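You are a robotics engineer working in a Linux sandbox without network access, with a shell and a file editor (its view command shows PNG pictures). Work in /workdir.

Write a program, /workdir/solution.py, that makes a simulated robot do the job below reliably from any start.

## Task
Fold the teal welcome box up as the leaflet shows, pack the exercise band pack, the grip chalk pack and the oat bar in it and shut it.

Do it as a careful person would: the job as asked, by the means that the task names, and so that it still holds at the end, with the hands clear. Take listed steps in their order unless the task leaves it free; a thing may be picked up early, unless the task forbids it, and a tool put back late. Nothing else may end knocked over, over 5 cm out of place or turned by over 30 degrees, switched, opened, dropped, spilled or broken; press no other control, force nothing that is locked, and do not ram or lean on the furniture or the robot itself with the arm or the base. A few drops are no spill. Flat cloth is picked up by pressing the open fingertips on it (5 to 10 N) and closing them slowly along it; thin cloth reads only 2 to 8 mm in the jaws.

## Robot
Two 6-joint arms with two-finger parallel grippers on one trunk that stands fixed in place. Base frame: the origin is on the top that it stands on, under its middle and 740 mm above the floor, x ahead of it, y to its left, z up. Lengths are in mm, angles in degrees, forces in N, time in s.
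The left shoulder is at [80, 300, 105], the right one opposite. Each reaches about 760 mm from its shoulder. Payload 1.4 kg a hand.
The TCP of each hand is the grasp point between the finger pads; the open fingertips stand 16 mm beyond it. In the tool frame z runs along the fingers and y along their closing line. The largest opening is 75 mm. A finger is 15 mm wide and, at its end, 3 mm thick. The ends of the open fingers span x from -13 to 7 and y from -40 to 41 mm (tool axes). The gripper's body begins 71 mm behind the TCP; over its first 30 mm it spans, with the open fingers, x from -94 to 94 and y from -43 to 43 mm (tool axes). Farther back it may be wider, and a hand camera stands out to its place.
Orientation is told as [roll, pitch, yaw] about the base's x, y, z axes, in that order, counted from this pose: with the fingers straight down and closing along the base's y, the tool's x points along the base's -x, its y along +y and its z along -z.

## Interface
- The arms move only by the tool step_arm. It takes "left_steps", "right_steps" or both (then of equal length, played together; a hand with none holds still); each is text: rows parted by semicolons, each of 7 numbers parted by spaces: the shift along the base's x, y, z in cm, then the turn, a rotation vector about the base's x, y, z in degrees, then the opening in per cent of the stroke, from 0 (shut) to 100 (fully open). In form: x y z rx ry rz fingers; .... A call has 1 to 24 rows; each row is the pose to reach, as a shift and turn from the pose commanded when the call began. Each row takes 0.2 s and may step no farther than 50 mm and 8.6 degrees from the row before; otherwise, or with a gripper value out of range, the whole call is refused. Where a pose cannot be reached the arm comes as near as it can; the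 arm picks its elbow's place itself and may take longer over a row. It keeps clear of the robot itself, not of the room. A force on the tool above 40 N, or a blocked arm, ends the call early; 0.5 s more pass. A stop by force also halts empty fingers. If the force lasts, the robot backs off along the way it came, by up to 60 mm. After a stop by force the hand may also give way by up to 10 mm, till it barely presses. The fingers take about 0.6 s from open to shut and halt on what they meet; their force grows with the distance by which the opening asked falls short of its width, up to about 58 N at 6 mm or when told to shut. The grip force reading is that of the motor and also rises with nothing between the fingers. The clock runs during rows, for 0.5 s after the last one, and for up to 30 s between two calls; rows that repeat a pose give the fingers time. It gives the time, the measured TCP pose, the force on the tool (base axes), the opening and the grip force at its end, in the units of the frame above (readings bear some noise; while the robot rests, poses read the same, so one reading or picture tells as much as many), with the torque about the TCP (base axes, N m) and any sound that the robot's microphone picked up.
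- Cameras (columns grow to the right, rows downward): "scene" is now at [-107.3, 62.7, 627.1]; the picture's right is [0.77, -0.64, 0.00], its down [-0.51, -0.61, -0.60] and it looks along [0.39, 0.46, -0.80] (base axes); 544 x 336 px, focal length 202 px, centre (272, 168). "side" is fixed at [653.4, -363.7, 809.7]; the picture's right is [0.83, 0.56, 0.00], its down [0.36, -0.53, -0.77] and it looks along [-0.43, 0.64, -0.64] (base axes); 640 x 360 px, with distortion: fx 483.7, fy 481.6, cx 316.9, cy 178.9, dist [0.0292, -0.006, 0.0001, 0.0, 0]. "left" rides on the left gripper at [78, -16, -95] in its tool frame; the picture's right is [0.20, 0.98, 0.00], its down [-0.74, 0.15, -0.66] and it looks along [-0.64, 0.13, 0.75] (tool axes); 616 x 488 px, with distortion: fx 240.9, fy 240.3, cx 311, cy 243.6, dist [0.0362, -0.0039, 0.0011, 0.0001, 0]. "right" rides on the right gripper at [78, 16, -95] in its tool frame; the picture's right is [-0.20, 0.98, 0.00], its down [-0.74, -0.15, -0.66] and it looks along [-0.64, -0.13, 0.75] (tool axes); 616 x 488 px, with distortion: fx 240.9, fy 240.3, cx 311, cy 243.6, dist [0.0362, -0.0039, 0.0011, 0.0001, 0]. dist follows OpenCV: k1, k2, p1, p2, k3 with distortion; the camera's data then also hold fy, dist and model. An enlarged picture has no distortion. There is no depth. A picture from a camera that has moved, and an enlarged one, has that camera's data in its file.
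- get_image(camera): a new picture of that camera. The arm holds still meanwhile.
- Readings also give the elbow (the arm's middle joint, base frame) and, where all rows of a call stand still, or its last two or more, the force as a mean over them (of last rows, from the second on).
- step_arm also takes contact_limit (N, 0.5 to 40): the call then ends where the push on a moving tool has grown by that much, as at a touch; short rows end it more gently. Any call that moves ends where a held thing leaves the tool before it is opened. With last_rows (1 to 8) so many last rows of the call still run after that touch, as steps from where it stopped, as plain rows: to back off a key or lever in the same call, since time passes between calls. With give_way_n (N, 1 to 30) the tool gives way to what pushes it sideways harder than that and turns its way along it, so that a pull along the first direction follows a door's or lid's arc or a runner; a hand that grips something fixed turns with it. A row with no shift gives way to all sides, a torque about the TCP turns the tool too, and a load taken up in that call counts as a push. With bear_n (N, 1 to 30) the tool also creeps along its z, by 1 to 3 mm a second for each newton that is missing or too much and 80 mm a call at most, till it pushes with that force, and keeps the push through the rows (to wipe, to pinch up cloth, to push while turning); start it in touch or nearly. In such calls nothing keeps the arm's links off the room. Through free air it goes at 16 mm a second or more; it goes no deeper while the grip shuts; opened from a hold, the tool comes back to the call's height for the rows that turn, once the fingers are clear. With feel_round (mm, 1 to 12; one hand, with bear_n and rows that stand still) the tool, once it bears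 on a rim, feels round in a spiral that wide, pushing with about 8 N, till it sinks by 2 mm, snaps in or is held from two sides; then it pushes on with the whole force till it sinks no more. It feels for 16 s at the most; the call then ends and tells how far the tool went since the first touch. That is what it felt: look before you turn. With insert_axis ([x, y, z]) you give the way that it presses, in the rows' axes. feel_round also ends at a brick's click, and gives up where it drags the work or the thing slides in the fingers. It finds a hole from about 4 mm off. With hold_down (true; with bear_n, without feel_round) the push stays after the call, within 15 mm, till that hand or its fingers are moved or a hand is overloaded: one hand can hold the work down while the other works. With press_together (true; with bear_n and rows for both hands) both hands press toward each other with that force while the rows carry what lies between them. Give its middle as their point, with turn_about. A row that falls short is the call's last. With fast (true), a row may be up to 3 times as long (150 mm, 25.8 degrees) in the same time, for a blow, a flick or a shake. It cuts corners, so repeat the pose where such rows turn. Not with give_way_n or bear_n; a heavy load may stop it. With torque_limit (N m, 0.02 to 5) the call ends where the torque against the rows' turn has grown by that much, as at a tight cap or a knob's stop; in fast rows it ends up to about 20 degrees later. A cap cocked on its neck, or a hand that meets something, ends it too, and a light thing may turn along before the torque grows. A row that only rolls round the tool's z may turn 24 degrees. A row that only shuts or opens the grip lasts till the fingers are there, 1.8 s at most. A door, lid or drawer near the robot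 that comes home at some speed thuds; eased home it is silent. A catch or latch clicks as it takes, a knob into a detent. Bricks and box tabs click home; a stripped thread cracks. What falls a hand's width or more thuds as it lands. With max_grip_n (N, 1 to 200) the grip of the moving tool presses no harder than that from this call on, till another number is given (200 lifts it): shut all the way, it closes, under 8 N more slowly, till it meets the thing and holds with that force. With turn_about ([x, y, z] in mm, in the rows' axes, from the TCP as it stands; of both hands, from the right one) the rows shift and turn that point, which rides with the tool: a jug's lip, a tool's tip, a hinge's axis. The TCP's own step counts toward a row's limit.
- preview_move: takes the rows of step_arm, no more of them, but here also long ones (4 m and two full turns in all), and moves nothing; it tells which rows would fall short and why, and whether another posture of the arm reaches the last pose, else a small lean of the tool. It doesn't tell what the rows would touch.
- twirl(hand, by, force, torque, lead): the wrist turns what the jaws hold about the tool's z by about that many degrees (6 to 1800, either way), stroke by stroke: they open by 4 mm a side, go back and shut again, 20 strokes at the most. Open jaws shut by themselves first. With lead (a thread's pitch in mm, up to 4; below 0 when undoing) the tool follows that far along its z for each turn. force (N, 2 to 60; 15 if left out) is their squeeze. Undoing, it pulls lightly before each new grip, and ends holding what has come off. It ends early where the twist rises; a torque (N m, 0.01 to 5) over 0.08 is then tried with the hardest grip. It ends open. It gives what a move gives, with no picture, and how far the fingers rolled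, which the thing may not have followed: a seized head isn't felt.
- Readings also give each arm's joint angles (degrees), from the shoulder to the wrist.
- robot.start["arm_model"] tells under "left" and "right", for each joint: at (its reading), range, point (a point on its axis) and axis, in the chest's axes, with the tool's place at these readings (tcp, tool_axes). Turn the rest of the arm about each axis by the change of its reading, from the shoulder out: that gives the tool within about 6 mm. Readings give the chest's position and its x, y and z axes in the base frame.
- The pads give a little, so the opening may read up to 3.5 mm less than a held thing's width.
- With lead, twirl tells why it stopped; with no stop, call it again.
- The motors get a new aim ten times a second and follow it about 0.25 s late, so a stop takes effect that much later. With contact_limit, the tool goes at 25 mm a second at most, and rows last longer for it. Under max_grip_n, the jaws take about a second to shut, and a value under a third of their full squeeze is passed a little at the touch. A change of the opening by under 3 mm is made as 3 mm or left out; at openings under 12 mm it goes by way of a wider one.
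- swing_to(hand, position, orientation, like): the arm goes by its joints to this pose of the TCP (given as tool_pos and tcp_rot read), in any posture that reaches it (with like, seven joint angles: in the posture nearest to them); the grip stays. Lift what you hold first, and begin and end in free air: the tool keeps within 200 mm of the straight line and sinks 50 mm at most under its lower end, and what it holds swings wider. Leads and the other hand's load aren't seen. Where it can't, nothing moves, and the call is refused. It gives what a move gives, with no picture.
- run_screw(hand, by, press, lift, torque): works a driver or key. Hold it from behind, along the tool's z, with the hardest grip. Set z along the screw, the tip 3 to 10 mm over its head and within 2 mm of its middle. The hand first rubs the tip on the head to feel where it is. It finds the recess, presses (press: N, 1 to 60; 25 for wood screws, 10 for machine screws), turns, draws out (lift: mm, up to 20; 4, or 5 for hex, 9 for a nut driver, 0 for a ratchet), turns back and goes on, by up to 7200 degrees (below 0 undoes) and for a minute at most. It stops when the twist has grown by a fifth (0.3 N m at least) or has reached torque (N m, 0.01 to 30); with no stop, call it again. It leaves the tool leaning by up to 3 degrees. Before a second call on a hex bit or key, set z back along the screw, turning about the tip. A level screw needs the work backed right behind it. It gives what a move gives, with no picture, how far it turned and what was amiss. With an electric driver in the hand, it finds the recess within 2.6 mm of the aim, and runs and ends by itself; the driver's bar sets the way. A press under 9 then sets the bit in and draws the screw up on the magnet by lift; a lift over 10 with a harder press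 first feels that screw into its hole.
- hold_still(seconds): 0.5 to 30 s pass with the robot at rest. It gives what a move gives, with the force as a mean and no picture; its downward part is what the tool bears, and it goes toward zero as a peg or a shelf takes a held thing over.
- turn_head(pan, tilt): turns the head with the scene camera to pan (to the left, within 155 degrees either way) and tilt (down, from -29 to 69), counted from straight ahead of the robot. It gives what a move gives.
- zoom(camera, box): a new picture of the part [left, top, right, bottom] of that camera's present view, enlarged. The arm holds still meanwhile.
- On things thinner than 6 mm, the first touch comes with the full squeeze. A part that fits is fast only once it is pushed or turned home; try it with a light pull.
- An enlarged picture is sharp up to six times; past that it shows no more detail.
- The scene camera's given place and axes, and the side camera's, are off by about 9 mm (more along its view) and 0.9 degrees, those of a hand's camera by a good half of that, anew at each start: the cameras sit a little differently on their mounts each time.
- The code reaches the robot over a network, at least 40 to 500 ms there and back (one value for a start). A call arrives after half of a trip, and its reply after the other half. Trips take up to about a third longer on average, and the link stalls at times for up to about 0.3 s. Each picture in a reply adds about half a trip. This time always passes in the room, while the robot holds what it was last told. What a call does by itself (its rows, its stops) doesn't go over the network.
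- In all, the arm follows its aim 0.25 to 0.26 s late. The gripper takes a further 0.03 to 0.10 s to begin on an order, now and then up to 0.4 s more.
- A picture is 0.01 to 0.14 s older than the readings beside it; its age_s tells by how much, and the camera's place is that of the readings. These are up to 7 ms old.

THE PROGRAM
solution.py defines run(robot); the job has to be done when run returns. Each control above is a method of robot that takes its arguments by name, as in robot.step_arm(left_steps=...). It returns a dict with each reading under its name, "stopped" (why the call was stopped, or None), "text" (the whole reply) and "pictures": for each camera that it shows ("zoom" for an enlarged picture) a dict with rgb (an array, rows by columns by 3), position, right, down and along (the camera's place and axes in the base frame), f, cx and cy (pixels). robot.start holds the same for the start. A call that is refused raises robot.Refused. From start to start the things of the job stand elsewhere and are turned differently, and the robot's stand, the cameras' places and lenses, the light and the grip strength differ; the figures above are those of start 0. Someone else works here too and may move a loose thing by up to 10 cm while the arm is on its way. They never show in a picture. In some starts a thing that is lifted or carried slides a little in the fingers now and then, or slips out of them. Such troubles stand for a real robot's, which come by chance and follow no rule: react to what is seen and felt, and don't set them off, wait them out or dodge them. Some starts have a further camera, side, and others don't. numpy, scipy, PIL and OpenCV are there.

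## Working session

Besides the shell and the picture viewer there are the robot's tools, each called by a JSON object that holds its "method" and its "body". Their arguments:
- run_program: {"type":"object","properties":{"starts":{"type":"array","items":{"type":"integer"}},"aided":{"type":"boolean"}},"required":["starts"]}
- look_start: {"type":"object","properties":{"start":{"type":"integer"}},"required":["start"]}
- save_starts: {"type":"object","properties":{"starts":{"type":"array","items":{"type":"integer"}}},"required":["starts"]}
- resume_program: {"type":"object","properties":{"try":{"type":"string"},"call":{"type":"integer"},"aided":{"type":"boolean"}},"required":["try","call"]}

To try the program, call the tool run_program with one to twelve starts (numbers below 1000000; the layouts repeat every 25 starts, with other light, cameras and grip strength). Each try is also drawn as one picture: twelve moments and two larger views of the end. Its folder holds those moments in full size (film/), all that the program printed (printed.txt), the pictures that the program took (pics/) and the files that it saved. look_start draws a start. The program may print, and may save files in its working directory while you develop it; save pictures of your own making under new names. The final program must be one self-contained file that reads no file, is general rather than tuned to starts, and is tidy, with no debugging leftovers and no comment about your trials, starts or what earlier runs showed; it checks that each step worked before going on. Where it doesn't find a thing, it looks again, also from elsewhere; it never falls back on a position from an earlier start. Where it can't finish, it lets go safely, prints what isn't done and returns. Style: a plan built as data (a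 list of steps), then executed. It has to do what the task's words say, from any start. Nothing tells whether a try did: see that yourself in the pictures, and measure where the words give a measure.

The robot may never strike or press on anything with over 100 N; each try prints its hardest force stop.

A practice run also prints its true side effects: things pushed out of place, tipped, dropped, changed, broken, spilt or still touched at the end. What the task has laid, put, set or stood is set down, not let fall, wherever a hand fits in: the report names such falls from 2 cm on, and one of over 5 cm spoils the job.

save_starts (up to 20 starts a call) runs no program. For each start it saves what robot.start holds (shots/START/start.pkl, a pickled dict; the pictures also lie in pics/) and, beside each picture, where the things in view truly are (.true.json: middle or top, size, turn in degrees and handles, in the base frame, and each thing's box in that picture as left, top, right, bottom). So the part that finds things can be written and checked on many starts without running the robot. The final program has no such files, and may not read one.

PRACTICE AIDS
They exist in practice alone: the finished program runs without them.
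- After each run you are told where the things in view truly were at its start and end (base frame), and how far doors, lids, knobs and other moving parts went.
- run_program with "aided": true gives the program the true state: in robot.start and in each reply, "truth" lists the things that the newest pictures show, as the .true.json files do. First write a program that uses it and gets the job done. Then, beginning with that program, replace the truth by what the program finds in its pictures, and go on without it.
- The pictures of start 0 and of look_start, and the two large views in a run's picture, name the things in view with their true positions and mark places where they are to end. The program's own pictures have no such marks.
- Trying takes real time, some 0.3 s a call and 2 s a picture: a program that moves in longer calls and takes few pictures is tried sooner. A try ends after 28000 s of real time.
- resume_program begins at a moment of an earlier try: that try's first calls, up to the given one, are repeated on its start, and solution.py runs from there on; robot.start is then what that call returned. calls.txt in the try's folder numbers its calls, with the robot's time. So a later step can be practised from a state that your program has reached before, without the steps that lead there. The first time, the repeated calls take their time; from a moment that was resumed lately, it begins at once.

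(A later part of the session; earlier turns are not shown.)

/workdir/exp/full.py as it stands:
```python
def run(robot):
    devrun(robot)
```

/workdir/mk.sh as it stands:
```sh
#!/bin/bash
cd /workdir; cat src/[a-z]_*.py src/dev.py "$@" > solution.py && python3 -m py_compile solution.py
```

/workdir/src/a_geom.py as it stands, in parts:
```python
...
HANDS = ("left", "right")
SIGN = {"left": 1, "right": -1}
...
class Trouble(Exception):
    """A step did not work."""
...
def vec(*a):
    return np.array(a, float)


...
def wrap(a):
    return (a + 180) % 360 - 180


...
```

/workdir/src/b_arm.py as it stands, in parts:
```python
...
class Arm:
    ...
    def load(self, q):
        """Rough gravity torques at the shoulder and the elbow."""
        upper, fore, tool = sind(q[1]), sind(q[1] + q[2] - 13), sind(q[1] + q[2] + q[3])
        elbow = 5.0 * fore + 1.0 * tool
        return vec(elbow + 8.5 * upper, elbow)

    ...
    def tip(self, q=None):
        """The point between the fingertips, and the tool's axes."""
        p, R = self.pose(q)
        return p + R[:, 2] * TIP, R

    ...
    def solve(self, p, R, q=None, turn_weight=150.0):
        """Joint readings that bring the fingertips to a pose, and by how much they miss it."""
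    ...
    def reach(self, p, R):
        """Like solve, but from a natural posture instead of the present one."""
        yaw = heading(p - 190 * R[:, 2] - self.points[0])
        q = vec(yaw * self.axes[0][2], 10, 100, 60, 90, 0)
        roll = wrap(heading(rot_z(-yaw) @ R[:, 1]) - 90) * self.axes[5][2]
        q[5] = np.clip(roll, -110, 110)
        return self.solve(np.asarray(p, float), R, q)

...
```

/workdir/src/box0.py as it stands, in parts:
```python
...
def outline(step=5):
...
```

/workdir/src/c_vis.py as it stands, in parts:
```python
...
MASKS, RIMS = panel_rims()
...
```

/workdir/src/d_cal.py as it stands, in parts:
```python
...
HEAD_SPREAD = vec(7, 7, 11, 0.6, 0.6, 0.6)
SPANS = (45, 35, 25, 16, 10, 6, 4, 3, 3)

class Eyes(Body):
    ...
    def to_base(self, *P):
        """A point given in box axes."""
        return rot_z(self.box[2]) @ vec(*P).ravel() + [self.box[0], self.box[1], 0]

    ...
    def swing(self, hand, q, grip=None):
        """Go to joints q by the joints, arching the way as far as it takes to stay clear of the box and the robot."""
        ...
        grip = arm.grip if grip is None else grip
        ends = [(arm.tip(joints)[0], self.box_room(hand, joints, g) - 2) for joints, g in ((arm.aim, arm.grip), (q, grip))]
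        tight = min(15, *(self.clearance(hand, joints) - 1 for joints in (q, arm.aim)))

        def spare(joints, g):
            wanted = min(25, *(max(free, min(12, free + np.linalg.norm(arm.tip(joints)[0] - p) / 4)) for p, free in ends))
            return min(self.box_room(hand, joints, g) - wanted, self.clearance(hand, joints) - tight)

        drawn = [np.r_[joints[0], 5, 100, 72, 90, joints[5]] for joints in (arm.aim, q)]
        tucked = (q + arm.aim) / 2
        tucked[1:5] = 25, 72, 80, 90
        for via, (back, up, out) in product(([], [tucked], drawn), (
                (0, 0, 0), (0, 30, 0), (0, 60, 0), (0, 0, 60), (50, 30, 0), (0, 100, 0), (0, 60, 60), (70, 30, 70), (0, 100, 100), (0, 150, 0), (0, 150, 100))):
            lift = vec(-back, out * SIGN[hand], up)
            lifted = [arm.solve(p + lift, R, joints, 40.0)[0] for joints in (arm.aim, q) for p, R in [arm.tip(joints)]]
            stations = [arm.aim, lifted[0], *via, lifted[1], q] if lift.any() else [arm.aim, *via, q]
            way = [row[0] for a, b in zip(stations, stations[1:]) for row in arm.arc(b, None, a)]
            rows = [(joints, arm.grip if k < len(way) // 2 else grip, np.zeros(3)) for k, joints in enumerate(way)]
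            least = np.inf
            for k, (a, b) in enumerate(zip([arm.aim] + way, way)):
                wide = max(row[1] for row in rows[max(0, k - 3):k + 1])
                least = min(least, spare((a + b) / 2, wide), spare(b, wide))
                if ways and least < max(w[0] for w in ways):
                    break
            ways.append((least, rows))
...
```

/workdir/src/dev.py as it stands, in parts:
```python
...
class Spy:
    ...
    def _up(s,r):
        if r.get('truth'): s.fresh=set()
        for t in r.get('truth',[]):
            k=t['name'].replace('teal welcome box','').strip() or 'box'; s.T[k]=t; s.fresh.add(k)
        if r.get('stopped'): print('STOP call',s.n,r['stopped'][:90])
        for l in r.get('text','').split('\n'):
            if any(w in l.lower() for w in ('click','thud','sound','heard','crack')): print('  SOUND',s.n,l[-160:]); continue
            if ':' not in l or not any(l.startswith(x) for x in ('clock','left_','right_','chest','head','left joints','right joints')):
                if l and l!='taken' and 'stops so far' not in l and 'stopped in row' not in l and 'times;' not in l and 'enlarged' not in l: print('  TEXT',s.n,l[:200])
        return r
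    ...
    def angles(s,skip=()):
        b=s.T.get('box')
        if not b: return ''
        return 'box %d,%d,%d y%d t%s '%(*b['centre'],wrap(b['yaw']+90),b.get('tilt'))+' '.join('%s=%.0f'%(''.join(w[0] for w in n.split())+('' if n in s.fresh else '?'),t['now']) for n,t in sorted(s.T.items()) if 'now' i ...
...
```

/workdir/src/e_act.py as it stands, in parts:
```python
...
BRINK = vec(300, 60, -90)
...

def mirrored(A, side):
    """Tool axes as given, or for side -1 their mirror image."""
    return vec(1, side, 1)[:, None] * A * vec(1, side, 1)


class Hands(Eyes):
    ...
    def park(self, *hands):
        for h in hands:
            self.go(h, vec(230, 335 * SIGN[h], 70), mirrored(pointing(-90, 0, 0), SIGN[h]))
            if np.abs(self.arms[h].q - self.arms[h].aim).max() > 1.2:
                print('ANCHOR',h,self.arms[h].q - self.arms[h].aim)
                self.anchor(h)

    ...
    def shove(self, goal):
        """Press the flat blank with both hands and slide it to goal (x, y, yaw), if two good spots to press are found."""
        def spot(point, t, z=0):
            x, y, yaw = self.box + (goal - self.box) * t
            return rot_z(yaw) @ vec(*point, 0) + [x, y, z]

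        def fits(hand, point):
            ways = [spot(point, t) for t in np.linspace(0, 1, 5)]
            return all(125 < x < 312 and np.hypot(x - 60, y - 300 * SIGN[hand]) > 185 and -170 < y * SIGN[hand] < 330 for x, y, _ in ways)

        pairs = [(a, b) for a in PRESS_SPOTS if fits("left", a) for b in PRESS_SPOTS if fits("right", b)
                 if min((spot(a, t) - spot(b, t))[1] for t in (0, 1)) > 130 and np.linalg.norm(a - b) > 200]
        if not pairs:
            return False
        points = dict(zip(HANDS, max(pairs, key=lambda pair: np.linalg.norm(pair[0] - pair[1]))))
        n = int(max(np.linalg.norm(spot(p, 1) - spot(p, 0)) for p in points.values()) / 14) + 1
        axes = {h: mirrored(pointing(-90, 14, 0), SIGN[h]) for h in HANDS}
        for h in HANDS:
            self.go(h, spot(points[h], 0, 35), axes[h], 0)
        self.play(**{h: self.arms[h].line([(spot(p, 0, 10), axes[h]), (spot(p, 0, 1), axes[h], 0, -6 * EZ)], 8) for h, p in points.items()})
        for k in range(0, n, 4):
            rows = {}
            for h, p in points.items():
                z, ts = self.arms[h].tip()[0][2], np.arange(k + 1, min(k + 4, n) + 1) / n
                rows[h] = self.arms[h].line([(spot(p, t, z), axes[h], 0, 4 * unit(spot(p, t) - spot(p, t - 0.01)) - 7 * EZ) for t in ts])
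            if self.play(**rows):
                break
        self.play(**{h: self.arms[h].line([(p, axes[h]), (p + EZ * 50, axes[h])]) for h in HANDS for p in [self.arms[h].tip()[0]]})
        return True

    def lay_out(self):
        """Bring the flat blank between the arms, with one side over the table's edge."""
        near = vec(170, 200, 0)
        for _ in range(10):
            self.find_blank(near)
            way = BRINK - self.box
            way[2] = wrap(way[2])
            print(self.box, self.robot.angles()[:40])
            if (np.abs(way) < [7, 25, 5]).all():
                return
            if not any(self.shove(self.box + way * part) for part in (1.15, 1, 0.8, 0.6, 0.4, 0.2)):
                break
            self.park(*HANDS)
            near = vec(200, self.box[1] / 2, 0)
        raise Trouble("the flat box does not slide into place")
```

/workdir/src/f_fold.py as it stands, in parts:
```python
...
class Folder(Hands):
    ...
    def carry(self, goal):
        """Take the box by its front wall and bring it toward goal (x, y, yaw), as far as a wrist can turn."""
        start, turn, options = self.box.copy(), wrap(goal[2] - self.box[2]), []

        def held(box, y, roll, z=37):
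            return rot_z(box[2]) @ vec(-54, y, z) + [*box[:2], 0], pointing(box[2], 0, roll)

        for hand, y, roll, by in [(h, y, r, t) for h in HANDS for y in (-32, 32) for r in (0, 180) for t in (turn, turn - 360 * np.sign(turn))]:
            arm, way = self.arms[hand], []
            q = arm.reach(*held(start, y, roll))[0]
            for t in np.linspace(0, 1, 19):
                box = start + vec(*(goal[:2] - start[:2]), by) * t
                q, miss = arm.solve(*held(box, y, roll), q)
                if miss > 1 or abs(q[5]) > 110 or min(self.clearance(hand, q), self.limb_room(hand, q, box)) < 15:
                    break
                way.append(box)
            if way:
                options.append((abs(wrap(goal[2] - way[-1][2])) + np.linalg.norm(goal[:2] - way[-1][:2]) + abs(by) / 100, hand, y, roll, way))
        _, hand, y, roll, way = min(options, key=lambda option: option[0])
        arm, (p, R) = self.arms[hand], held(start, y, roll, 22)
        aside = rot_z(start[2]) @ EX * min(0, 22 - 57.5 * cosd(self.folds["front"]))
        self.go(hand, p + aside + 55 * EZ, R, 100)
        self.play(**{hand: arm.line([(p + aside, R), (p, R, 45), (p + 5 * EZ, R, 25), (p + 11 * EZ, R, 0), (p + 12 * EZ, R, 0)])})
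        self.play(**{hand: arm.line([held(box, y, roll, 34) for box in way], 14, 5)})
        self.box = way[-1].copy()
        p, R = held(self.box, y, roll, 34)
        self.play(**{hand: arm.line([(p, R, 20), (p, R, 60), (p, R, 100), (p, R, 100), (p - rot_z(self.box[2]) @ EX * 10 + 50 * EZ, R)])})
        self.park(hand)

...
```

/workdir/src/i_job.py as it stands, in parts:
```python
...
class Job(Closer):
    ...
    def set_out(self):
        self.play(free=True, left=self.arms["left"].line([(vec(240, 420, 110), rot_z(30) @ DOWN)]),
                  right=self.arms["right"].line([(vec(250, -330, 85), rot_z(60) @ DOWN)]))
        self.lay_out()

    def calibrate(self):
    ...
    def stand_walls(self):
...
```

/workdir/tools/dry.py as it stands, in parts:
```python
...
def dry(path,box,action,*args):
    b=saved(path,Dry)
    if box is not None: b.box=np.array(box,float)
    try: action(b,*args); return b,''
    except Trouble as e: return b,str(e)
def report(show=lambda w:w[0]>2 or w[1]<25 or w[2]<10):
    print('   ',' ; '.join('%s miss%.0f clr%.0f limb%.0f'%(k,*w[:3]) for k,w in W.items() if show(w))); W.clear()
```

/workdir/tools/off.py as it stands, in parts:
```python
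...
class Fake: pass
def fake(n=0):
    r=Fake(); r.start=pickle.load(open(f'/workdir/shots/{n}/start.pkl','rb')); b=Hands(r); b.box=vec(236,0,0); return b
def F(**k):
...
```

```bash
cd /workdir && python3 - <<'E'
s=open('src/e_act.py').read()
old=s[s.index('BRINK = '):s.index('def mirrored')]
new='''BRINK = vec(300, 36, -90)      # the blank with one side over the table's edge
PLACE = vec(272, 0, 0)


def press_spots():
    """Points of the flat blank that lie well inside its outline."""
    whole = cv2.morphologyEx(np.max(list(MASKS.values()), 0), cv2.MORPH_CLOSE, np.ones((15, 15)))
    inside = cv2.distanceTransform(whole, cv2.DIST_L2, 5) / 2
    return [vec(x, y) for x in range(-80, 250, 20) for y in range(-180, 181, 20) if inside[2 * y + 600, 2 * x + 600] > 22]


PRESS_SPOTS = press_spots()


'''
s=s.replace(old,new)
old=s[s.index('        def fits(hand, point):'):s.index('        if not pairs:')]
new='''        def fits(hand, point):
            ways = [spot(point, t) for t in np.linspace(0, 1, 5)]
            return all(125 < x < 302 and np.hypot(x - 60, y - 300 * SIGN[hand]) > 185 and -130 < y * SIGN[hand] < 400 for x, y, _ in ways)

        pairs = [(a, b) for a, b in product(*([p for p in PRESS_SPOTS if fits(h, p)] for h in HANDS))
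                 if min((spot(a, t) - spot(b, t))[1] for t in (0, 1)) > 130 and np.linalg.norm(a - b) > 170]
'''
s=s.replace(old,new)
old=s[s.index('    def lay_out(self):'):]
new='''    def lay_out(self, goal, within):
        """Slide the flat blank to goal (x, y, yaw)."""
        near = vec(170, 200, 0) if self.box is None else self.to_base(0, 0, 0) * [0.7, 1, 0]
        for _ in range(12):
            self.find_blank(near)
            way = goal - self.box
            way[2] = wrap(way[2])
            print(self.box, self.robot.angles()[:40])
            if (np.abs(way) < within).all():
                return
            if not any(self.shove(self.box + way * part) for part in (1.1, 1, 0.8, 0.6, 0.4, 0.2)):
                break
            self.park(*HANDS)
            near = vec(200, self.box[1] / 2, 0)
        raise Trouble("the flat box does not slide into place")
'''
s=s.replace(old,new)
open('src/e_act.py','w').write(s)
s=open('src/i_job.py').read()
s=s.replace("""DOWN)]))
        self.lay_out()""","""DOWN)]))
        self.lay_out(BRINK - [30, 0, 0], (15, 30, 10))""").replace("""        self.lay_out()
        print(""","""        self.lay_out(BRINK, (7, 14, 5))
        print(""")
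open('src/i_job.py','w').write(s)
s=open('src/f_fold.py').read()
s=s.replace("""            q = arm.reach(*held(start, y, roll))[0]
            for t in np.linspace(0, 1, 19):""","""            q, miss = arm.reach(*held(start, y, roll, 77))
            for t in np.linspace(0, 1, 19) if miss < 7 else ():""")
s=s.replace("""        _, hand, y, roll, way = min(options""","""        if not options:
            raise Trouble("no hand reaches the front wall")
        _, hand, y, roll, way = min(options""")
open('src/f_fold.py','w').write(s)
s=open('src/d_cal.py').read()
old=s[s.index('        drawn = [np.r_'):s.index('            way = [row[0] for a, b')]
new='''        def routes():
            drawn = [np.r_[joints[0], 5, 100, 72, 90, joints[5]] for joints in (arm.aim, q)]
            tucked = (q + arm.aim) / 2
            tucked[1:5] = 25, 72, 80, 90
            lifts = [vec(-back, out * SIGN[hand], up) for back, up, out in LIFTS]
            raised = [[arm.solve(p + lift, R, joints, 40.0)[0] for joints in (arm.aim, q) for p, R in [arm.tip(joints)]] for lift in lifts]
            yield [arm.aim, q]
            for via, (first, last) in product(([], [tucked], drawn), raised):
                yield [arm.aim, first, *via, last, q]
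            rng = np.random.default_rng(0)
            for _ in range(250):
                via = np.clip((q + arm.aim) / 2 + rng.normal(0, [25, 20, 25, 25, 20, 30]), arm.lo, arm.hi)
                if spare(via, max(grip, arm.grip)) > 0:
                    yield [arm.aim, raised[rng.integers(len(lifts))][0], via, raised[rng.integers(len(lifts))][1], q]

        for stations in routes():
'''
s=s.replace(old,new)
s=s.replace("SPANS = (45,","""# How far back, up and outward a hand may go at the ends of a swing.
LIFTS = [(0, 30, 0), (0, 60, 0), (0, 0, 60), (50, 30, 0), (0, 100, 0), (0, 60, 60), (70, 30, 70), (0, 100, 100), (0, 150, 0), (0, 150, 100)]
SPANS = (45,""")
open('src/d_cal.py','w').write(s)
E
cat > tmp/t1.py <<'E'
exec(open('/workdir/tools/dry.py').read())
print(len(PRESS_SPOTS))
class D2(Dry):
    def find_blank(s,near):
        if s.goal is not None: s.box=s.box+(s.goal-s.box)*0.85; s.box[2]=wrap(s.box[2])
        s.n+=1
    def shove(s,goal):
        r=super().shove(goal)
        if r: s.goal=goal
        return r
rng=np.random.default_rng(1)
import builtins
for n in range(25):
    T=json.load(open(glob.glob(f'shots/{n}/**/*scene.true.json',recursive=True)[0])); T=T if isinstance(T,list) else T.get('things',T)
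    t=[t for t in T if t['name']=='teal welcome box'][0]
    r=Fake(); r.start=pickle.load(open(f'/workdir/shots/{n}/start.pkl','rb')); r.angles=lambda:''; b=D2(r); b.goal=None; b.n=0
    b.box=vec(*t['centre'][:2],t['yaw']+90)+rng.normal(0,[12,12,1]); b0=b.box.copy()
    print=lambda *a,**k:None
    try: b.set_out(); e=''
    except Trouble as x: e=str(x)
    print=builtins.print
    print(n,b0,b.n,b.box,e); report(lambda w:w[0]>2 or w[1]<15)
for y in (0,20):
    def act(b): b.stand_walls(); b.folds.update(front=83,back=78); b.carry(PLACE)
    b,e=dry('061_start3/s1.pkl',(300,y,-90),act); print(y,e,b.box)
E
time python3 tmp/t1.py | grep -v '^ *$'
```

```text
179
0 [221.1 229.9 177.3] 3 [267.9  44.3 -94. ] 
    shove<shove:l miss0 clr10 limb139
1 [182.4 173.9 194.4] 3 [268.2  38.9 -91.6] 
    shove<shove:l miss0 clr9 limb145
2 [227.6 234.  165.4] 3 [268.2  44.5 -94.5] 
    shove<shove:l miss0 clr11 limb138
3 [232.5 235.3 191.5] 3 [268.8  42.3 -92.5] 
4 [192.2 204.  183.5] 3 [267.5  41.4 -92.8] 
    shove<shove:r miss0 clr13 limb150
5 [233.2 240.5 194.7] 3 [268.8  42.5 -92.4] 
6 [227.6 190.9 170. ] 3 [268.7  40.9 -93.2] 
    shove<shove:r miss0 clr7 limb150
7 [199.7 178.5 181. ] 3 [268.5  39.  -91.9] 
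    shove<shove:l miss0 clr12 limb143
8 [163.5 204.3 163.8] 3 [266.6  41.4 -93.4] 
9 [237.9 199.6 170.2] 3 [269.   41.2 -93.2] 
    shove<shove:r miss0 clr10 limb150
10 [203.4 194.7 179.6] 3 [267.9  41.1 -92.9] 
    shove<shove:l miss0 clr10 limb142 ; shove<shove:r miss0 clr7 limb151
11 [239.5 190.8 158.7] 3 [269.   40.9 -93.5] 
    shove<shove:l miss0 clr13 limb140 ; shove<shove:r miss0 clr14 limb148
12 [192.8 196.2 193.2] 3 [268.4  39.3 -91.6] 
    shove<shove:l miss0 clr12 limb145
13 [233.3 228.3 179.3] 3 [268.8  42.1 -92.9] 
    shove<shove:l miss0 clr10 limb139 ; shove<shove:r miss0 clr6 limb151
14 [236.1 218.7 185.9] 3 [268.9  41.8 -92.7] 
    shove<shove:l miss0 clr10 limb140
15 [208.1 192.4 195.5] 3 [268.7  39.3 -91.5] 
16 [222.1 255.7 174.3] 3 [267.9  45.4 -94.1] 
    shove<shove:l miss0 clr8 limb138
17 [186.2  91.8 205.5] 2 [257.4  44.4 -99.7] 
18 [234.5 229.1 166.9] 3 [268.5  44.3 -94.4] 
    shove<shove:l miss0 clr14 limb138
19 [209.8 197.  205.7] 3 [268.7  39.3 -91.3] 
    shove<shove:l miss0 clr8 limb143
20 [200.6 214.3 167. ] 3 [267.8  41.7 -93.3] 
    shove<shove:l miss0 clr13 limb142 ; shove<shove:r miss0 clr2 limb149
21 [219.7 219.4 163.5] 3 [267.8  43.9 -94.6] 
22 [251.8 240.1 165.4] 3 [269.2  44.8 -94.5] 
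    shove<shove:l miss0 clr9 limb137
23 [216.1 235.7 173.7] 3 [267.7  44.6 -94.1] 
    shove<shove:l miss0 clr10 limb139
24 [203.3 233.  197.3] 3 [267.9  42.3 -92.3] 
    shove<shove:l miss0 clr6 limb142
0  [272.   0.   0.]
20  [272.   0.   0.]
real	0m49.697s
user	0m49.635s
sys	0m0.180s
```

```bash
cd /workdir && sed -i 's/SIGN\[hand\]) > 185 and/SIGN[hand]) > 200 and/' src/e_act.py && python3 tmp/t1.py | grep -v '^ *$' | grep -c "slide"; ./mk.sh exp/full.py
```

```text
0
```

{"method": "run_program", "body": {"starts": [1,2,3,4,5,6,7,8,9,11], "aided": true}}

```text
start 1: the program ran to its end; ended at 648 s after 341 calls; force stops 1, the hardest at 40 N; side effects: none; picture: runs/062_start1/film.png
truly, at the start (base frame, mm): teal welcome box middle [198.0, 163.0, 2.0], turned 104.0 degrees; exercise band pack middle [50.0, 468.0, 17.0], turned 94.0 degrees; teal welcome box inside top [194.0, 162.0, 3.0], turned 104.0 degrees; grip chalk pack middle [140.0, 469.0, 17.0], turned 91.0 degrees; oat bar middle [225.0, 469.0, 16.0], turned 87.0 degrees; teal welcome box right front ear middle [252.0, 288.0, 2.0], turned to -0.0 degrees (shut 90.0, open 0.0); teal welcome box front wall middle [279.0, 183.0, 2.0], turned to 0.0 degrees (shut 90.0, open 0.0); teal welcome box right outer wall middle [170.0, 277.0, 2.0], turned to -0.0 degrees (shut 90.0, open 0.0); teal welcome box left front ear middle [304.0, 77.0, 2.0], turned to -0.0 degrees (shut 90.0, open 0.0); teal welcome box right wall top middle [162.0, 308.0, 2.0], turned to 0.0 degrees (shut 90.0, open 0.0); teal welcome box right inner wall middle [155.0, 339.0, 2.0], turned to 0.0 degrees (shut 90.0, open 0.0); teal welcome box left outer wall middle [227.0, 49.0, 2.0], turned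 to -0.0 degrees (shut 90.0, open 0.0); welcome box board middle [145.0, 469.0, 4.0], turned 90.0 degrees; teal welcome box right back ear middle [93.0, 249.0, 2.0], turned to 0.0 degrees (shut 90.0, open 0.0); teal welcome box back wall middle [118.0, 143.0, 2.0], turned to -0.0 degrees (shut 90.0, open 0.0); teal welcome box left wall top middle [234.0, 17.0, 2.0], turned to 0.0 degrees (shut 90.0, open 0.0)
truly, at the end (base frame, mm): teal welcome box middle [279.0, 3.0, 2.0], turned -90.0 degrees; exercise band pack middle [284.0, 10.0, 12.0], turned -90.0 degrees; teal welcome box inside top [283.0, 3.0, 3.0], turned -90.0 degrees; grip chalk pack middle [48.0, 502.0, 16.0], turned 45.0 degrees; oat bar middle [225.0, 469.0, 16.0], turned 87.0 degrees; welcome box board middle [145.0, 469.0, 4.0], turned 90.0 degrees; teal welcome box right wall top middle [279.0, -82.0, 60.0], turned to 91.0 degrees (shut 90.0, open 0.0); teal welcome box right outer wall middle [279.0, -85.0, 31.0], turned to 89.5 degrees (shut 90.0, open 0.0); teal welcome box right front ear middle [249.0, -82.0, 29.0], turned to 89.5 degrees (shut 90.0, open 0.0); teal welcome box right lid wing middle [333.0, -95.0, 113.0], turned to 0.2 degrees (shut 90.0, open 0.0); teal welcome box right inner wall middle [279.0, -78.0, 31.0], turned to 88.3 degrees (shut 90.0, open 0.0); teal welcome box right back ear middle [310.0, -82.0, 29.0], turned to 89.5 degrees (shut 90.0, open 0.0); teal welcome box front wall middle [225.0, 3.0, 30.0], turned to 90.1 degrees (shut 90.0, open 0.0); teal welcome box lid middle [334.0, 3.0, 112.0], turned to 0.9 degrees (shut 90.0, open 0.0); teal welcome box back wall middle [334.0, 3.0, 31.0], turned to 89.4 degrees (shut 90.0, open 0.0); teal welcome box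 tuck flap middle [333.0, 3.0, 190.0], turned to 1.0 degrees (shut 90.0, open 0.0)
truly, parts that move: teal welcome box right front ear turns from 90 (shut) to 0 (open) degrees: -0 at the start, -8.4 to 159.5 on the way, 89.5 at the end; teal welcome box front wall turns from 90 (shut) to 0 (open) degrees: 0 at the start, 0 to 140.5 on the way, 90.1 at the end; teal welcome box right outer wall turns from 90 (shut) to 0 (open) degrees: -0 at the start, -0 to 90.5 on the way, 89.5 at the end; teal welcome box left front ear turns from 90 (shut) to 0 (open) degrees: -0 at the start, -8.4 to 158 on the way, 89.5 at the end; teal welcome box right wall top turns from 90 (shut) to 0 (open) degrees: 0 at the start, 0 to 98.5 on the way, 91 at the end; teal welcome box right inner wall turns from 90 (shut) to 0 (open) degrees: 0 at the start, 0 to 108.3 on the way, 88.3 at the end; teal welcome box left outer wall turns from 90 (shut) to 0 (open) degrees: -0 at the start, -0.6 to 90.6 on the way, 89.5 at the end; teal welcome box right back ear turns from 90 (shut) to 0 (open) degrees: 0 at the start, -2.1 to 160 on the way, 89.5 at the end
                                                                                                                                                                                                                                                                                                                                                                                                                                                                                                                                                                                                                                                                                                                                                                                                                                                                                                                                                                                                                                                                                                                                                                                                                                                                                            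                                                                                                                                                                                                                                                                                                                                                                                                                                                                                                                                                                                                                                                                                                                                                                                                                                                                                                                                                           
7#303 box 279,3,2 y0 t0 bw? | 8#327 box 279,3,2 y0 t0 bw= | FAILED 9 pack the grip chalk pack: not picked | 9#341 box 279,3,2 y0 t0 bw=
box 279,3,2 y0 t0 bw=89 fw=90 lbe?=90 lfe?=90 liw?=91 low?=90 lwt?=88 rbe=90 rfe=90 riw=88 row=90 rwt=91 exerc [284.  10.  12.] y-90 t0 grip  [ 48. 502.  16.] y45 t0 oat b [225. 469.  16.] y87 t0

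start 2: the program ran to its end; ended at 793 s after 382 calls; force stops 0; side effects: grip chalk pack was let fall 2 cm into its place; picture: runs/062_start2/film.png
truly, at the start (base frame, mm): teal welcome box middle [234.0, 227.0, 2.0], turned 75.0 degrees; exercise band pack middle [53.0, 546.0, 17.0], turned 121.0 degrees; teal welcome box inside top [230.0, 228.0, 3.0], turned 75.0 degrees; grip chalk pack middle [133.0, 587.0, 17.0], turned 117.0 degrees; oat bar middle [209.0, 626.0, 16.0], turned 114.0 degrees; teal welcome box right front ear middle [341.0, 310.0, 2.0], turned to -0.0 degrees (shut 90.0, open 0.0); teal welcome box front wall middle [314.0, 205.0, 2.0], turned to 0.0 degrees (shut 90.0, open 0.0); teal welcome box right outer wall middle [265.0, 340.0, 2.0], turned to -0.0 degrees (shut 90.0, open 0.0); teal welcome box right wall top middle [274.0, 372.0, 2.0], turned to 0.0 degrees (shut 90.0, open 0.0); teal welcome box right inner wall middle [282.0, 402.0, 2.0], turned to 0.0 degrees (shut 90.0, open 0.0); teal welcome box right back ear middle [184.0, 353.0, 2.0], turned to 0.0 degrees (shut 90.0, open 0.0); teal welcome box left front ear middle [284.0, 101.0, 2.0], turned to -0.0 degrees (shut 90.0, open 0.0); teal welcome box back wall middle [154.0, 249.0, 2.0], turned to -0.0 degrees (shut 90.0, open 0.0); teal welcome box left outer wall middle [203.0, 114.0, 2.0], turned to -0.0 degrees (shut 90.0, open 0.0); teal welcome box left wall top middle [194.0, 82.0, 2.0], turned to 0.0 degrees (shut 90.0, open 0.0); teal welcome box right lid wing middle [101.0, 365.0, 2.0], turned to 0.0 degrees (shut 90.0, open 0.0)
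truly, at the end (base frame, mm): teal welcome box middle [262.0, -63.0, 23.0], turned 164.0 degrees; exercise band pack middle [254.0, -153.0, 23.0], turned -97.0 degrees; teal welcome box inside top [260.0, -67.0, 23.0], turned 164.0 degrees; grip chalk pack middle [250.0, 36.0, 9.0], turned -81.0 degrees; oat bar middle [146.0, 589.0, 16.0], turned 112.0 degrees; teal welcome box tuck flap middle [203.0, -270.0, 73.0], turned to 15.0 degrees (shut 90.0, open 0.0); welcome box board middle [138.0, 589.0, 4.0], turned 117.0 degrees; teal welcome box lid middle [220.0, -210.0, 28.0], turned to 30.9 degrees (shut 90.0, open 0.0); teal welcome box left lid wing middle [315.0, -237.0, 29.0], turned to 0.1 degrees (shut 90.0, open 0.0); teal welcome box right lid wing middle [125.0, -186.0, 25.0], turned to -9.6 degrees (shut 90.0, open 0.0); teal welcome box back wall middle [240.0, -139.0, 2.0], turned to 22.4 degrees (shut 90.0, open 0.0); teal welcome box left back ear middle [345.0, -167.0, 2.0], turned to 0.0 degrees (shut 90.0, open 0.0); teal welcome box right back ear middle [136.0, -108.0, 2.0], turned to 1.1 degrees (shut 90.0, open 0.0); teal welcome box left outer wall middle [375.0, -94.0, 23.0], turned to 0.0 degrees (shut 90.0, open 0.0); teal welcome box left wall top middle [406.0, -103.0, 23.0], turned to 0.6 degrees (shut 90.0, open 0.0); teal welcome box left inner wall middle [436.0, -112.0, 24.0], turned to 0.8 degrees (shut 90.0, open 0.0)
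truly, parts that move: teal welcome box right front ear turns from 90 (shut) to 0 (open) degrees: -0 at the start, -0 to 0.7 on the way, 0.7 at the end; teal welcome box front wall turns from 90 (shut) to 0 (open) degrees: 0 at the start, 0 to 103.8 on the way, 52.1 at the end; teal welcome box right outer wall turns from 90 (shut) to 0 (open) degrees: -0 at the start, -0.7 to 3.6 on the way, 0.8 at the end; teal welcome box right wall top turns from 90 (shut) to 0 (open) degrees: 0 at the start, 0 to 0.2 on the way, -0 at the end; teal welcome box right inner wall turns from 90 (shut) to 0 (open) degrees: 0 at the start, 0 to 0.1 on the way, 0.1 at the end; teal welcome box right back ear turns from 90 (shut) to 0 (open) degrees: 0 at the start, 0 to 1.4 on the way, 1.1 at the end; teal welcome box left front ear turns from 90 (shut) to 0 (open) degrees: -0 at the start, -134.3 to 4.7 on the way, -65 at the end; teal welcome box back wall turns from 90 (shut) to 0 (open) degrees: -0 at the start, -0.1 to 104.4 on the way, 22.4 at the end
                                                                                                                                                                                                                                                                                                                                                                                                                                                                                                                                                                                                                                                                                                                                                                                                                                                                                                                                                                                                                                                                                                                                                                                                                                                                                                                                                                                                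                                                                                                                                                                                                                                                                                                                                                                                                                                                                                                                                                                                                                                                                                                                                                                                                                                                                                              
8#344 box 243,106,25 y-94 t | 9#368 box 262,-63,23 y-106  | FAILED 10 pack the oat bar: not picked | 10#382 box 262,-63,23 y-106 
box 262,-63,23 y-106 t23 bw=22 fw?=52 lfe?=-65 l=31 rlw=-10 tf=15 exerc [ 254. -153.   23.] y-97 t11 grip  [250.  36.   9.] y-81 t0 oat b [146. 589.  16.] y112 t0

start 3: the program ran to its end; ended at 872 s after 388 calls; force stops 0; side effects: none; picture: runs/062_start3/film.png
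truly, at the start (base frame, mm): teal welcome box middle [229.0, 235.0, 2.0], turned 101.0 degrees; exercise band pack middle [30.0, 503.0, 17.0], turned 116.0 degrees; teal welcome box inside top [225.0, 234.0, 3.0], turned 101.0 degrees; grip chalk pack middle [113.0, 537.0, 17.0], turned 112.0 degrees; oat bar middle [192.0, 569.0, 16.0], turned 109.0 degrees; teal welcome box front wall middle [310.0, 251.0, 2.0], turned to 0.0 degrees (shut 90.0, open 0.0); teal welcome box right front ear middle [288.0, 358.0, 2.0], turned to -0.0 degrees (shut 90.0, open 0.0); teal welcome box left front ear middle [330.0, 144.0, 2.0], turned to -0.0 degrees (shut 90.0, open 0.0); teal welcome box right outer wall middle [206.0, 351.0, 2.0], turned to -0.0 degrees (shut 90.0, open 0.0); teal welcome box right wall top middle [200.0, 382.0, 2.0], turned to 0.0 degrees (shut 90.0, open 0.0); teal welcome box left outer wall middle [252.0, 120.0, 2.0], turned to -0.0 degrees (shut 90.0, open 0.0); teal welcome box right inner wall middle [194.0, 413.0, 2.0], turned to 0.0 degrees (shut 90.0, open 0.0); teal welcome box left wall top middle [258.0, 88.0, 2.0], turned to 0.0 degrees (shut 90.0, open 0.0); teal welcome box back wall middle [148.0, 219.0, 2.0], turned to -0.0 degrees (shut 90.0, open 0.0); teal welcome box left inner wall middle [264.0, 57.0, 2.0], turned to 0.0 degrees (shut 90.0, open 0.0); teal welcome box right back ear middle [128.0, 326.0, 2.0], turned to 0.0 degrees (shut 90.0, open 0.0)
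truly, at the end (base frame, mm): teal welcome box middle [278.0, 12.0, 2.0], turned -91.0 degrees; exercise band pack middle [281.0, 12.0, 12.0], turned -90.0 degrees; teal welcome box inside top [282.0, 11.0, 3.0], turned -91.0 degrees; grip chalk pack middle [281.0, 13.0, 29.0], turned -90.0 degrees; oat bar middle [280.0, 12.0, 45.0], turned -90.0 degrees; teal welcome box tuck flap middle [327.0, 11.0, 190.0], turned to -1.3 degrees (shut 90.0, open 0.0); teal welcome box lid middle [329.0, 11.0, 112.0], turned to 1.5 degrees (shut 90.0, open 0.0); teal welcome box right lid wing middle [327.0, -88.0, 113.0], turned to 0.1 degrees (shut 90.0, open 0.0); teal welcome box left lid wing middle [310.0, 85.0, 112.0], turned to 97.3 degrees (shut 90.0, open 0.0); teal welcome box right wall top middle [276.0, -74.0, 60.0], turned to 87.1 degrees (shut 90.0, open 0.0); teal welcome box back wall middle [332.0, 10.0, 31.0], turned to 90.8 degrees (shut 90.0, open 0.0); teal welcome box right back ear middle [306.0, -74.0, 29.0], turned to 89.5 degrees (shut 90.0, open 0.0); teal welcome box right inner wall middle [276.0, -70.0, 31.0], turned to 92.2 degrees (shut 90.0, open 0.0); teal welcome box right outer wall middle [276.0, -77.0, 31.0], turned to 89.5 degrees (shut 90.0, open 0.0); teal welcome box right front ear middle [246.0, -73.0, 29.0], turned to 89.5 degrees (shut 90.0, open 0.0); teal welcome box left wall top middle [280.0, 97.0, 60.0], turned to 87.6 degrees (shut 90.0, open 0.0)
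truly, parts that move: teal welcome box front wall turns from 90 (shut) to 0 (open) degrees: 0 at the start, 0 to 140.3 on the way, 89.8 at the end; teal welcome box right front ear turns from 90 (shut) to 0 (open) degrees: -0 at the start, -7.9 to 158.1 on the way, 89.5 at the end; teal welcome box left front ear turns from 90 (shut) to 0 (open) degrees: -0 at the start, -7.9 to 159.7 on the way, 89.5 at the end; teal welcome box right outer wall turns from 90 (shut) to 0 (open) degrees: -0 at the start, -0 to 90.5 on the way, 89.5 at the end; teal welcome box right wall top turns from 90 (shut) to 0 (open) degrees: 0 at the start, 0 to 98.4 on the way, 87.1 at the end; teal welcome box left outer wall turns from 90 (shut) to 0 (open) degrees: -0 at the start, -0.4 to 90.6 on the way, 89.5 at the end; teal welcome box right inner wall turns from 90 (shut) to 0 (open) degrees: 0 at the start, 0 to 108.2 on the way, 92.2 at the end; teal welcome box left wall top turns from 90 (shut) to 0 (open) degrees: 0 at the start, 0 to 90.4 on the way, 87.6 at the end
                                                                                                                                                                                                                                                                                                                                                                                                                                                                                                                                                                                                                                                                                                                                                                                                                                                                                                                                                                                                                                                                                                                                                                                                                                                                                                                                                                              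                                                                                                                                                                                                                                                                                                                                                                                                                                                                                                                                                                                                                                                                                                                                                                                                                  
9#343 box 276,12,2 y0 t0 bw | 10#364 box 276,12,2 y0 t0 bw | FAILED 11 fold the wings and the tuck in: the right arm does not reach [328. -53. 236.] | 11#388 box 278,12,2 y-1 t0 b
box 278,12,2 y-1 t0 bw=91 fw?=90 lbe?=90 lfe?=90 liw?=92 llw=97 low?=90 lwt=88 rbe=90 rfe=90 riw=92 row=90 rwt=87 exerc [281.  12.  12.] y-90 t0 grip  [281.  13.  29.] y-90 t0 oat b [280.  12.  45.] y-90 t0

start 4: the program ran to its end; ended at 724 s after 387 calls; force stops 0; side effects: none; picture: runs/062_start4/film.png
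truly, at the start (base frame, mm): teal welcome box middle [201.0, 206.0, 2.0], turned 94.0 degrees; exercise band pack middle [58.0, 532.0, 17.0], turned 112.0 degrees; teal welcome box inside top [197.0, 206.0, 3.0], turned 94.0 degrees; grip chalk pack middle [143.0, 560.0, 17.0], turned 108.0 degrees; oat bar middle [224.0, 586.0, 16.0], turned 105.0 degrees; teal welcome box right front ear middle [275.0, 320.0, 2.0], turned to -0.0 degrees (shut 90.0, open 0.0); teal welcome box front wall middle [283.0, 212.0, 2.0], turned to 0.0 degrees (shut 90.0, open 0.0); teal welcome box right outer wall middle [193.0, 323.0, 2.0], turned to -0.0 degrees (shut 90.0, open 0.0); teal welcome box right wall top middle [191.0, 356.0, 2.0], turned to 0.0 degrees (shut 90.0, open 0.0); teal welcome box left front ear middle [289.0, 103.0, 2.0], turned to -0.0 degrees (shut 90.0, open 0.0); teal welcome box right inner wall middle [189.0, 387.0, 2.0], turned to 0.0 degrees (shut 90.0, open 0.0); teal welcome box left outer wall middle [209.0, 89.0, 2.0], turned to -0.0 degrees (shut 90.0, open 0.0); teal welcome box right back ear middle [112.0, 309.0, 2.0], turned to 0.0 degrees (shut 90.0, open 0.0); teal welcome box back wall middle [118.0, 201.0, 2.0], turned to -0.0 degrees (shut 90.0, open 0.0); teal welcome box left wall top middle [211.0, 57.0, 2.0], turned to 0.0 degrees (shut 90.0, open 0.0); teal welcome box left inner wall middle [213.0, 25.0, 2.0], turned to 0.0 degrees (shut 90.0, open 0.0)
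truly, at the end (base frame, mm): teal welcome box middle [275.0, -4.0, 2.0], turned -103.0 degrees; exercise band pack middle [277.0, 4.0, 12.0], turned -98.0 degrees; teal welcome box inside top [279.0, -5.0, 3.0], turned -103.0 degrees; grip chalk pack middle [278.0, -1.0, 29.0], turned -96.0 degrees; oat bar middle [277.0, 6.0, 45.0], turned -97.0 degrees; teal welcome box tuck flap middle [373.0, -26.0, 184.0], turned to 1.0 degrees (shut 90.0, open 0.0); teal welcome box lid middle [355.0, -22.0, 109.0], turned to 0.2 degrees (shut 90.0, open 0.0); teal welcome box right lid wing middle [333.0, -117.0, 109.0], turned to 0.6 degrees (shut 90.0, open 0.0); teal welcome box left lid wing middle [376.0, 74.0, 109.0], turned to 0.2 degrees (shut 90.0, open 0.0); teal welcome box right back ear middle [294.0, -93.0, 34.0], turned to 94.4 degrees (shut 90.0, open 0.0); teal welcome box back wall middle [335.0, -17.0, 30.0], turned to 75.6 degrees (shut 90.0, open 0.0); teal welcome box right front ear middle [224.0, -81.0, 31.0], turned to 87.3 degrees (shut 90.0, open 0.0); teal welcome box left inner wall middle [296.0, 90.0, 62.0], turned to 59.1 degrees (shut 90.0, open 0.0); teal welcome box front wall middle [220.0, 8.0, 30.0], turned to 84.0 degrees (shut 90.0, open 0.0); teal welcome box left back ear middle [330.0, 69.0, 34.0], turned to 93.5 degrees (shut 90.0, open 0.0); teal welcome box right outer wall middle [250.0, -119.0, 2.0], turned to 0.1 degrees (shut 90.0, open 0.0)
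truly, parts that move: teal welcome box right front ear turns from 90 (shut) to 0 (open) degrees: -0 at the start, -8.5 to 159.1 on the way, 87.3 at the end; teal welcome box front wall turns from 90 (shut) to 0 (open) degrees: 0 at the start, 0 to 140.5 on the way, 84 at the end; teal welcome box right outer wall turns from 90 (shut) to 0 (open) degrees: -0 at the start, -0 to 1.4 on the way, 0.1 at the end; teal welcome box right wall top turns from 90 (shut) to 0 (open) degrees: 0 at the start, 0 to 0 on the way, -0 at the end; teal welcome box left front ear turns from 90 (shut) to 0 (open) degrees: -0 at the start, -8.5 to 154.5 on the way, 91.7 at the end; teal welcome box right inner wall turns from 90 (shut) to 0 (open) degrees: 0 at the start, -0.1 to 0 on the way, -0 at the end; teal welcome box left outer wall turns from 90 (shut) to 0 (open) degrees: -0 at the start, -0.5 to 90.5 on the way, 51.1 at the end; teal welcome box right back ear turns from 90 (shut) to 0 (open) degrees: 0 at the start, 0 to 158.7 on the way, 94.4 at the end
                                                                                                                                                                                                                                                                                                                                                                                                                                                                                                                                                                                                                                                                                                                                                                                                                                                                                                                                                                                                                                                                                                                                                                                                                                                                                                                                                                                        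                                                                                                                                                                                                                                                                                                                                                                                                                                                                                                                                                                                                                                                                                                                                                                                                                                      
9#354 box 275,-4,2 y-13 t0  | 10#375 box 275,-4,2 y-13 t0  | FAILED 11 fold the wings and the tuck in: the left arm does not reach [372. 129. 144.] | 11#387 box 275,-4,2 y-13 t0 
box 275,-4,2 y-13 t0 bw=76 fw=84 lbe=94 lfe?=92 liw=59 low?=51 lwt?=51 rbe=94 rfe=87 exerc [277.   4.  12.] y-98 t0 grip  [278.  -1.  29.] y-96 t0 oat b [277.   6.  45.] y-97 t0

start 5: the program ran to its end; ended at 630 s after 303 calls; force stops 1, the hardest at 40 N; side effects: welcome front is still touched; welcome right side is still touched; welcome right inner is still touched; picture: runs/062_start5/film.png
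truly, at the start (base frame, mm): teal welcome box middle [226.0, 240.0, 2.0], turned 105.0 degrees; exercise band pack middle [10.0, 559.0, 17.0], turned 103.0 degrees; teal welcome box inside top [222.0, 239.0, 3.0], turned 105.0 degrees; grip chalk pack middle [99.0, 573.0, 17.0], turned 99.0 degrees; oat bar middle [183.0, 587.0, 16.0], turned 96.0 degrees; teal welcome box front wall middle [305.0, 262.0, 2.0], turned to 0.0 degrees (shut 90.0, open 0.0); teal welcome box right front ear middle [275.0, 366.0, 2.0], turned to -0.0 degrees (shut 90.0, open 0.0); teal welcome box left front ear middle [333.0, 157.0, 2.0], turned to -0.0 degrees (shut 90.0, open 0.0); teal welcome box right outer wall middle [194.0, 353.0, 2.0], turned to -0.0 degrees (shut 90.0, open 0.0); teal welcome box left outer wall middle [257.0, 126.0, 2.0], turned to -0.0 degrees (shut 90.0, open 0.0); teal welcome box right wall top middle [186.0, 384.0, 2.0], turned to 0.0 degrees (shut 90.0, open 0.0); teal welcome box left wall top middle [265.0, 95.0, 2.0], turned to 0.0 degrees (shut 90.0, open 0.0); teal welcome box right inner wall middle [177.0, 415.0, 2.0], turned to 0.0 degrees (shut 90.0, open 0.0); teal welcome box left inner wall middle [274.0, 65.0, 2.0], turned to 0.0 degrees (shut 90.0, open 0.0); teal welcome box back wall middle [145.0, 218.0, 2.0], turned to -0.0 degrees (shut 90.0, open 0.0); teal welcome box right back ear middle [118.0, 323.0, 2.0], turned to 0.0 degrees (shut 90.0, open 0.0)
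truly, at the end (base frame, mm): teal welcome box middle [281.0, 5.0, 2.0], turned -84.0 degrees; exercise band pack middle [10.0, 559.0, 17.0], turned 103.0 degrees; teal welcome box inside top [285.0, 5.0, 3.0], turned -84.0 degrees; grip chalk pack middle [99.0, 573.0, 17.0], turned 99.0 degrees; oat bar middle [183.0, 587.0, 16.0], turned 96.0 degrees; teal welcome box right inner wall middle [289.0, -68.0, 38.0], turned to 115.7 degrees (shut 90.0, open 0.0); teal welcome box right wall top middle [290.0, -81.0, 62.0], turned to 41.9 degrees (shut 90.0, open 0.0); teal welcome box right outer wall middle [290.0, -83.0, 31.0], turned to 89.9 degrees (shut 90.0, open 0.0); teal welcome box right front ear middle [260.0, -81.0, 29.0], turned to 93.8 degrees (shut 90.0, open 0.0); teal welcome box left front ear middle [243.0, 86.0, 29.0], turned to 89.6 degrees (shut 90.0, open 0.0); teal welcome box front wall middle [228.0, -1.0, 30.0], turned to 90.2 degrees (shut 90.0, open 0.0); teal welcome box right back ear middle [332.0, -76.0, 36.0], turned to 89.5 degrees (shut 90.0, open 0.0); teal welcome box left outer wall middle [269.0, 122.0, 2.0], turned to 0.5 degrees (shut 90.0, open 0.0); teal welcome box back wall middle [346.0, 11.0, 29.0], turned to 68.5 degrees (shut 90.0, open 0.0); teal welcome box left wall top middle [266.0, 154.0, 3.0], turned to 14.6 degrees (shut 90.0, open 0.0); teal welcome box right lid wing middle [386.0, -83.0, 105.0], turned to -1.3 degrees (shut 90.0, open 0.0)
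truly, parts that move: teal welcome box front wall turns from 90 (shut) to 0 (open) degrees: 0 at the start, 0 to 140.2 on the way, 90.2 at the end; teal welcome box right front ear turns from 90 (shut) to 0 (open) degrees: -0 at the start, -7.8 to 160.4 on the way, 93.8 at the end; teal welcome box left front ear turns from 90 (shut) to 0 (open) degrees: -0 at the start, -7.8 to 156.9 on the way, 89.6 at the end; teal welcome box right outer wall turns from 90 (shut) to 0 (open) degrees: -0 at the start, -0.3 to 90.5 on the way, 89.9 at the end; teal welcome box left outer wall turns from 90 (shut) to 0 (open) degrees: -0 at the start, -0.6 to 5.3 on the way, 0.5 at the end; teal welcome box right wall top turns from 90 (shut) to 0 (open) degrees: 0 at the start, 0 to 63.8 on the way, 41.9 at the end; teal welcome box left wall top turns from 90 (shut) to 0 (open) degrees: 0 at the start, -0.1 to 22.7 on the way, 14.6 at the end; teal welcome box right inner wall turns from 90 (shut) to 0 (open) degrees: 0 at the start, 0 to 116.1 on the way, 115.7 at the end
                                                                                                                                                                                                                                                                                                                                                                                                                                                                                                                                                                                                                                                                                                                                                                                                                                                                                                                                                                                                                                                                                                                                                                                                                                                                                                                                                                          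                                                                                                                                                                                                                                                                                                                                                                                                                                                                                                                                                                                                                                                                                                                                                                                                                                                                          
5#220 box 291,-5,2 y-1 t0 b | 6#273 box 281,-1,2 y6 t0 bw | FAILED 7 roll the right wall over: the side wall does not go home | 7#303 box 281,5,2 y6 t0 bw=
box 281,5,2 y6 t0 bw=68 fw=90 lbe?=10 lfe=90 lwt=15 rbe=90 rfe=94 riw=116 row=90 rwt=42 exerc [ 10. 559.  17.] y103 t0 grip  [ 99. 573.  17.] y99 t0 oat b [183. 587.  16.] y96 t0

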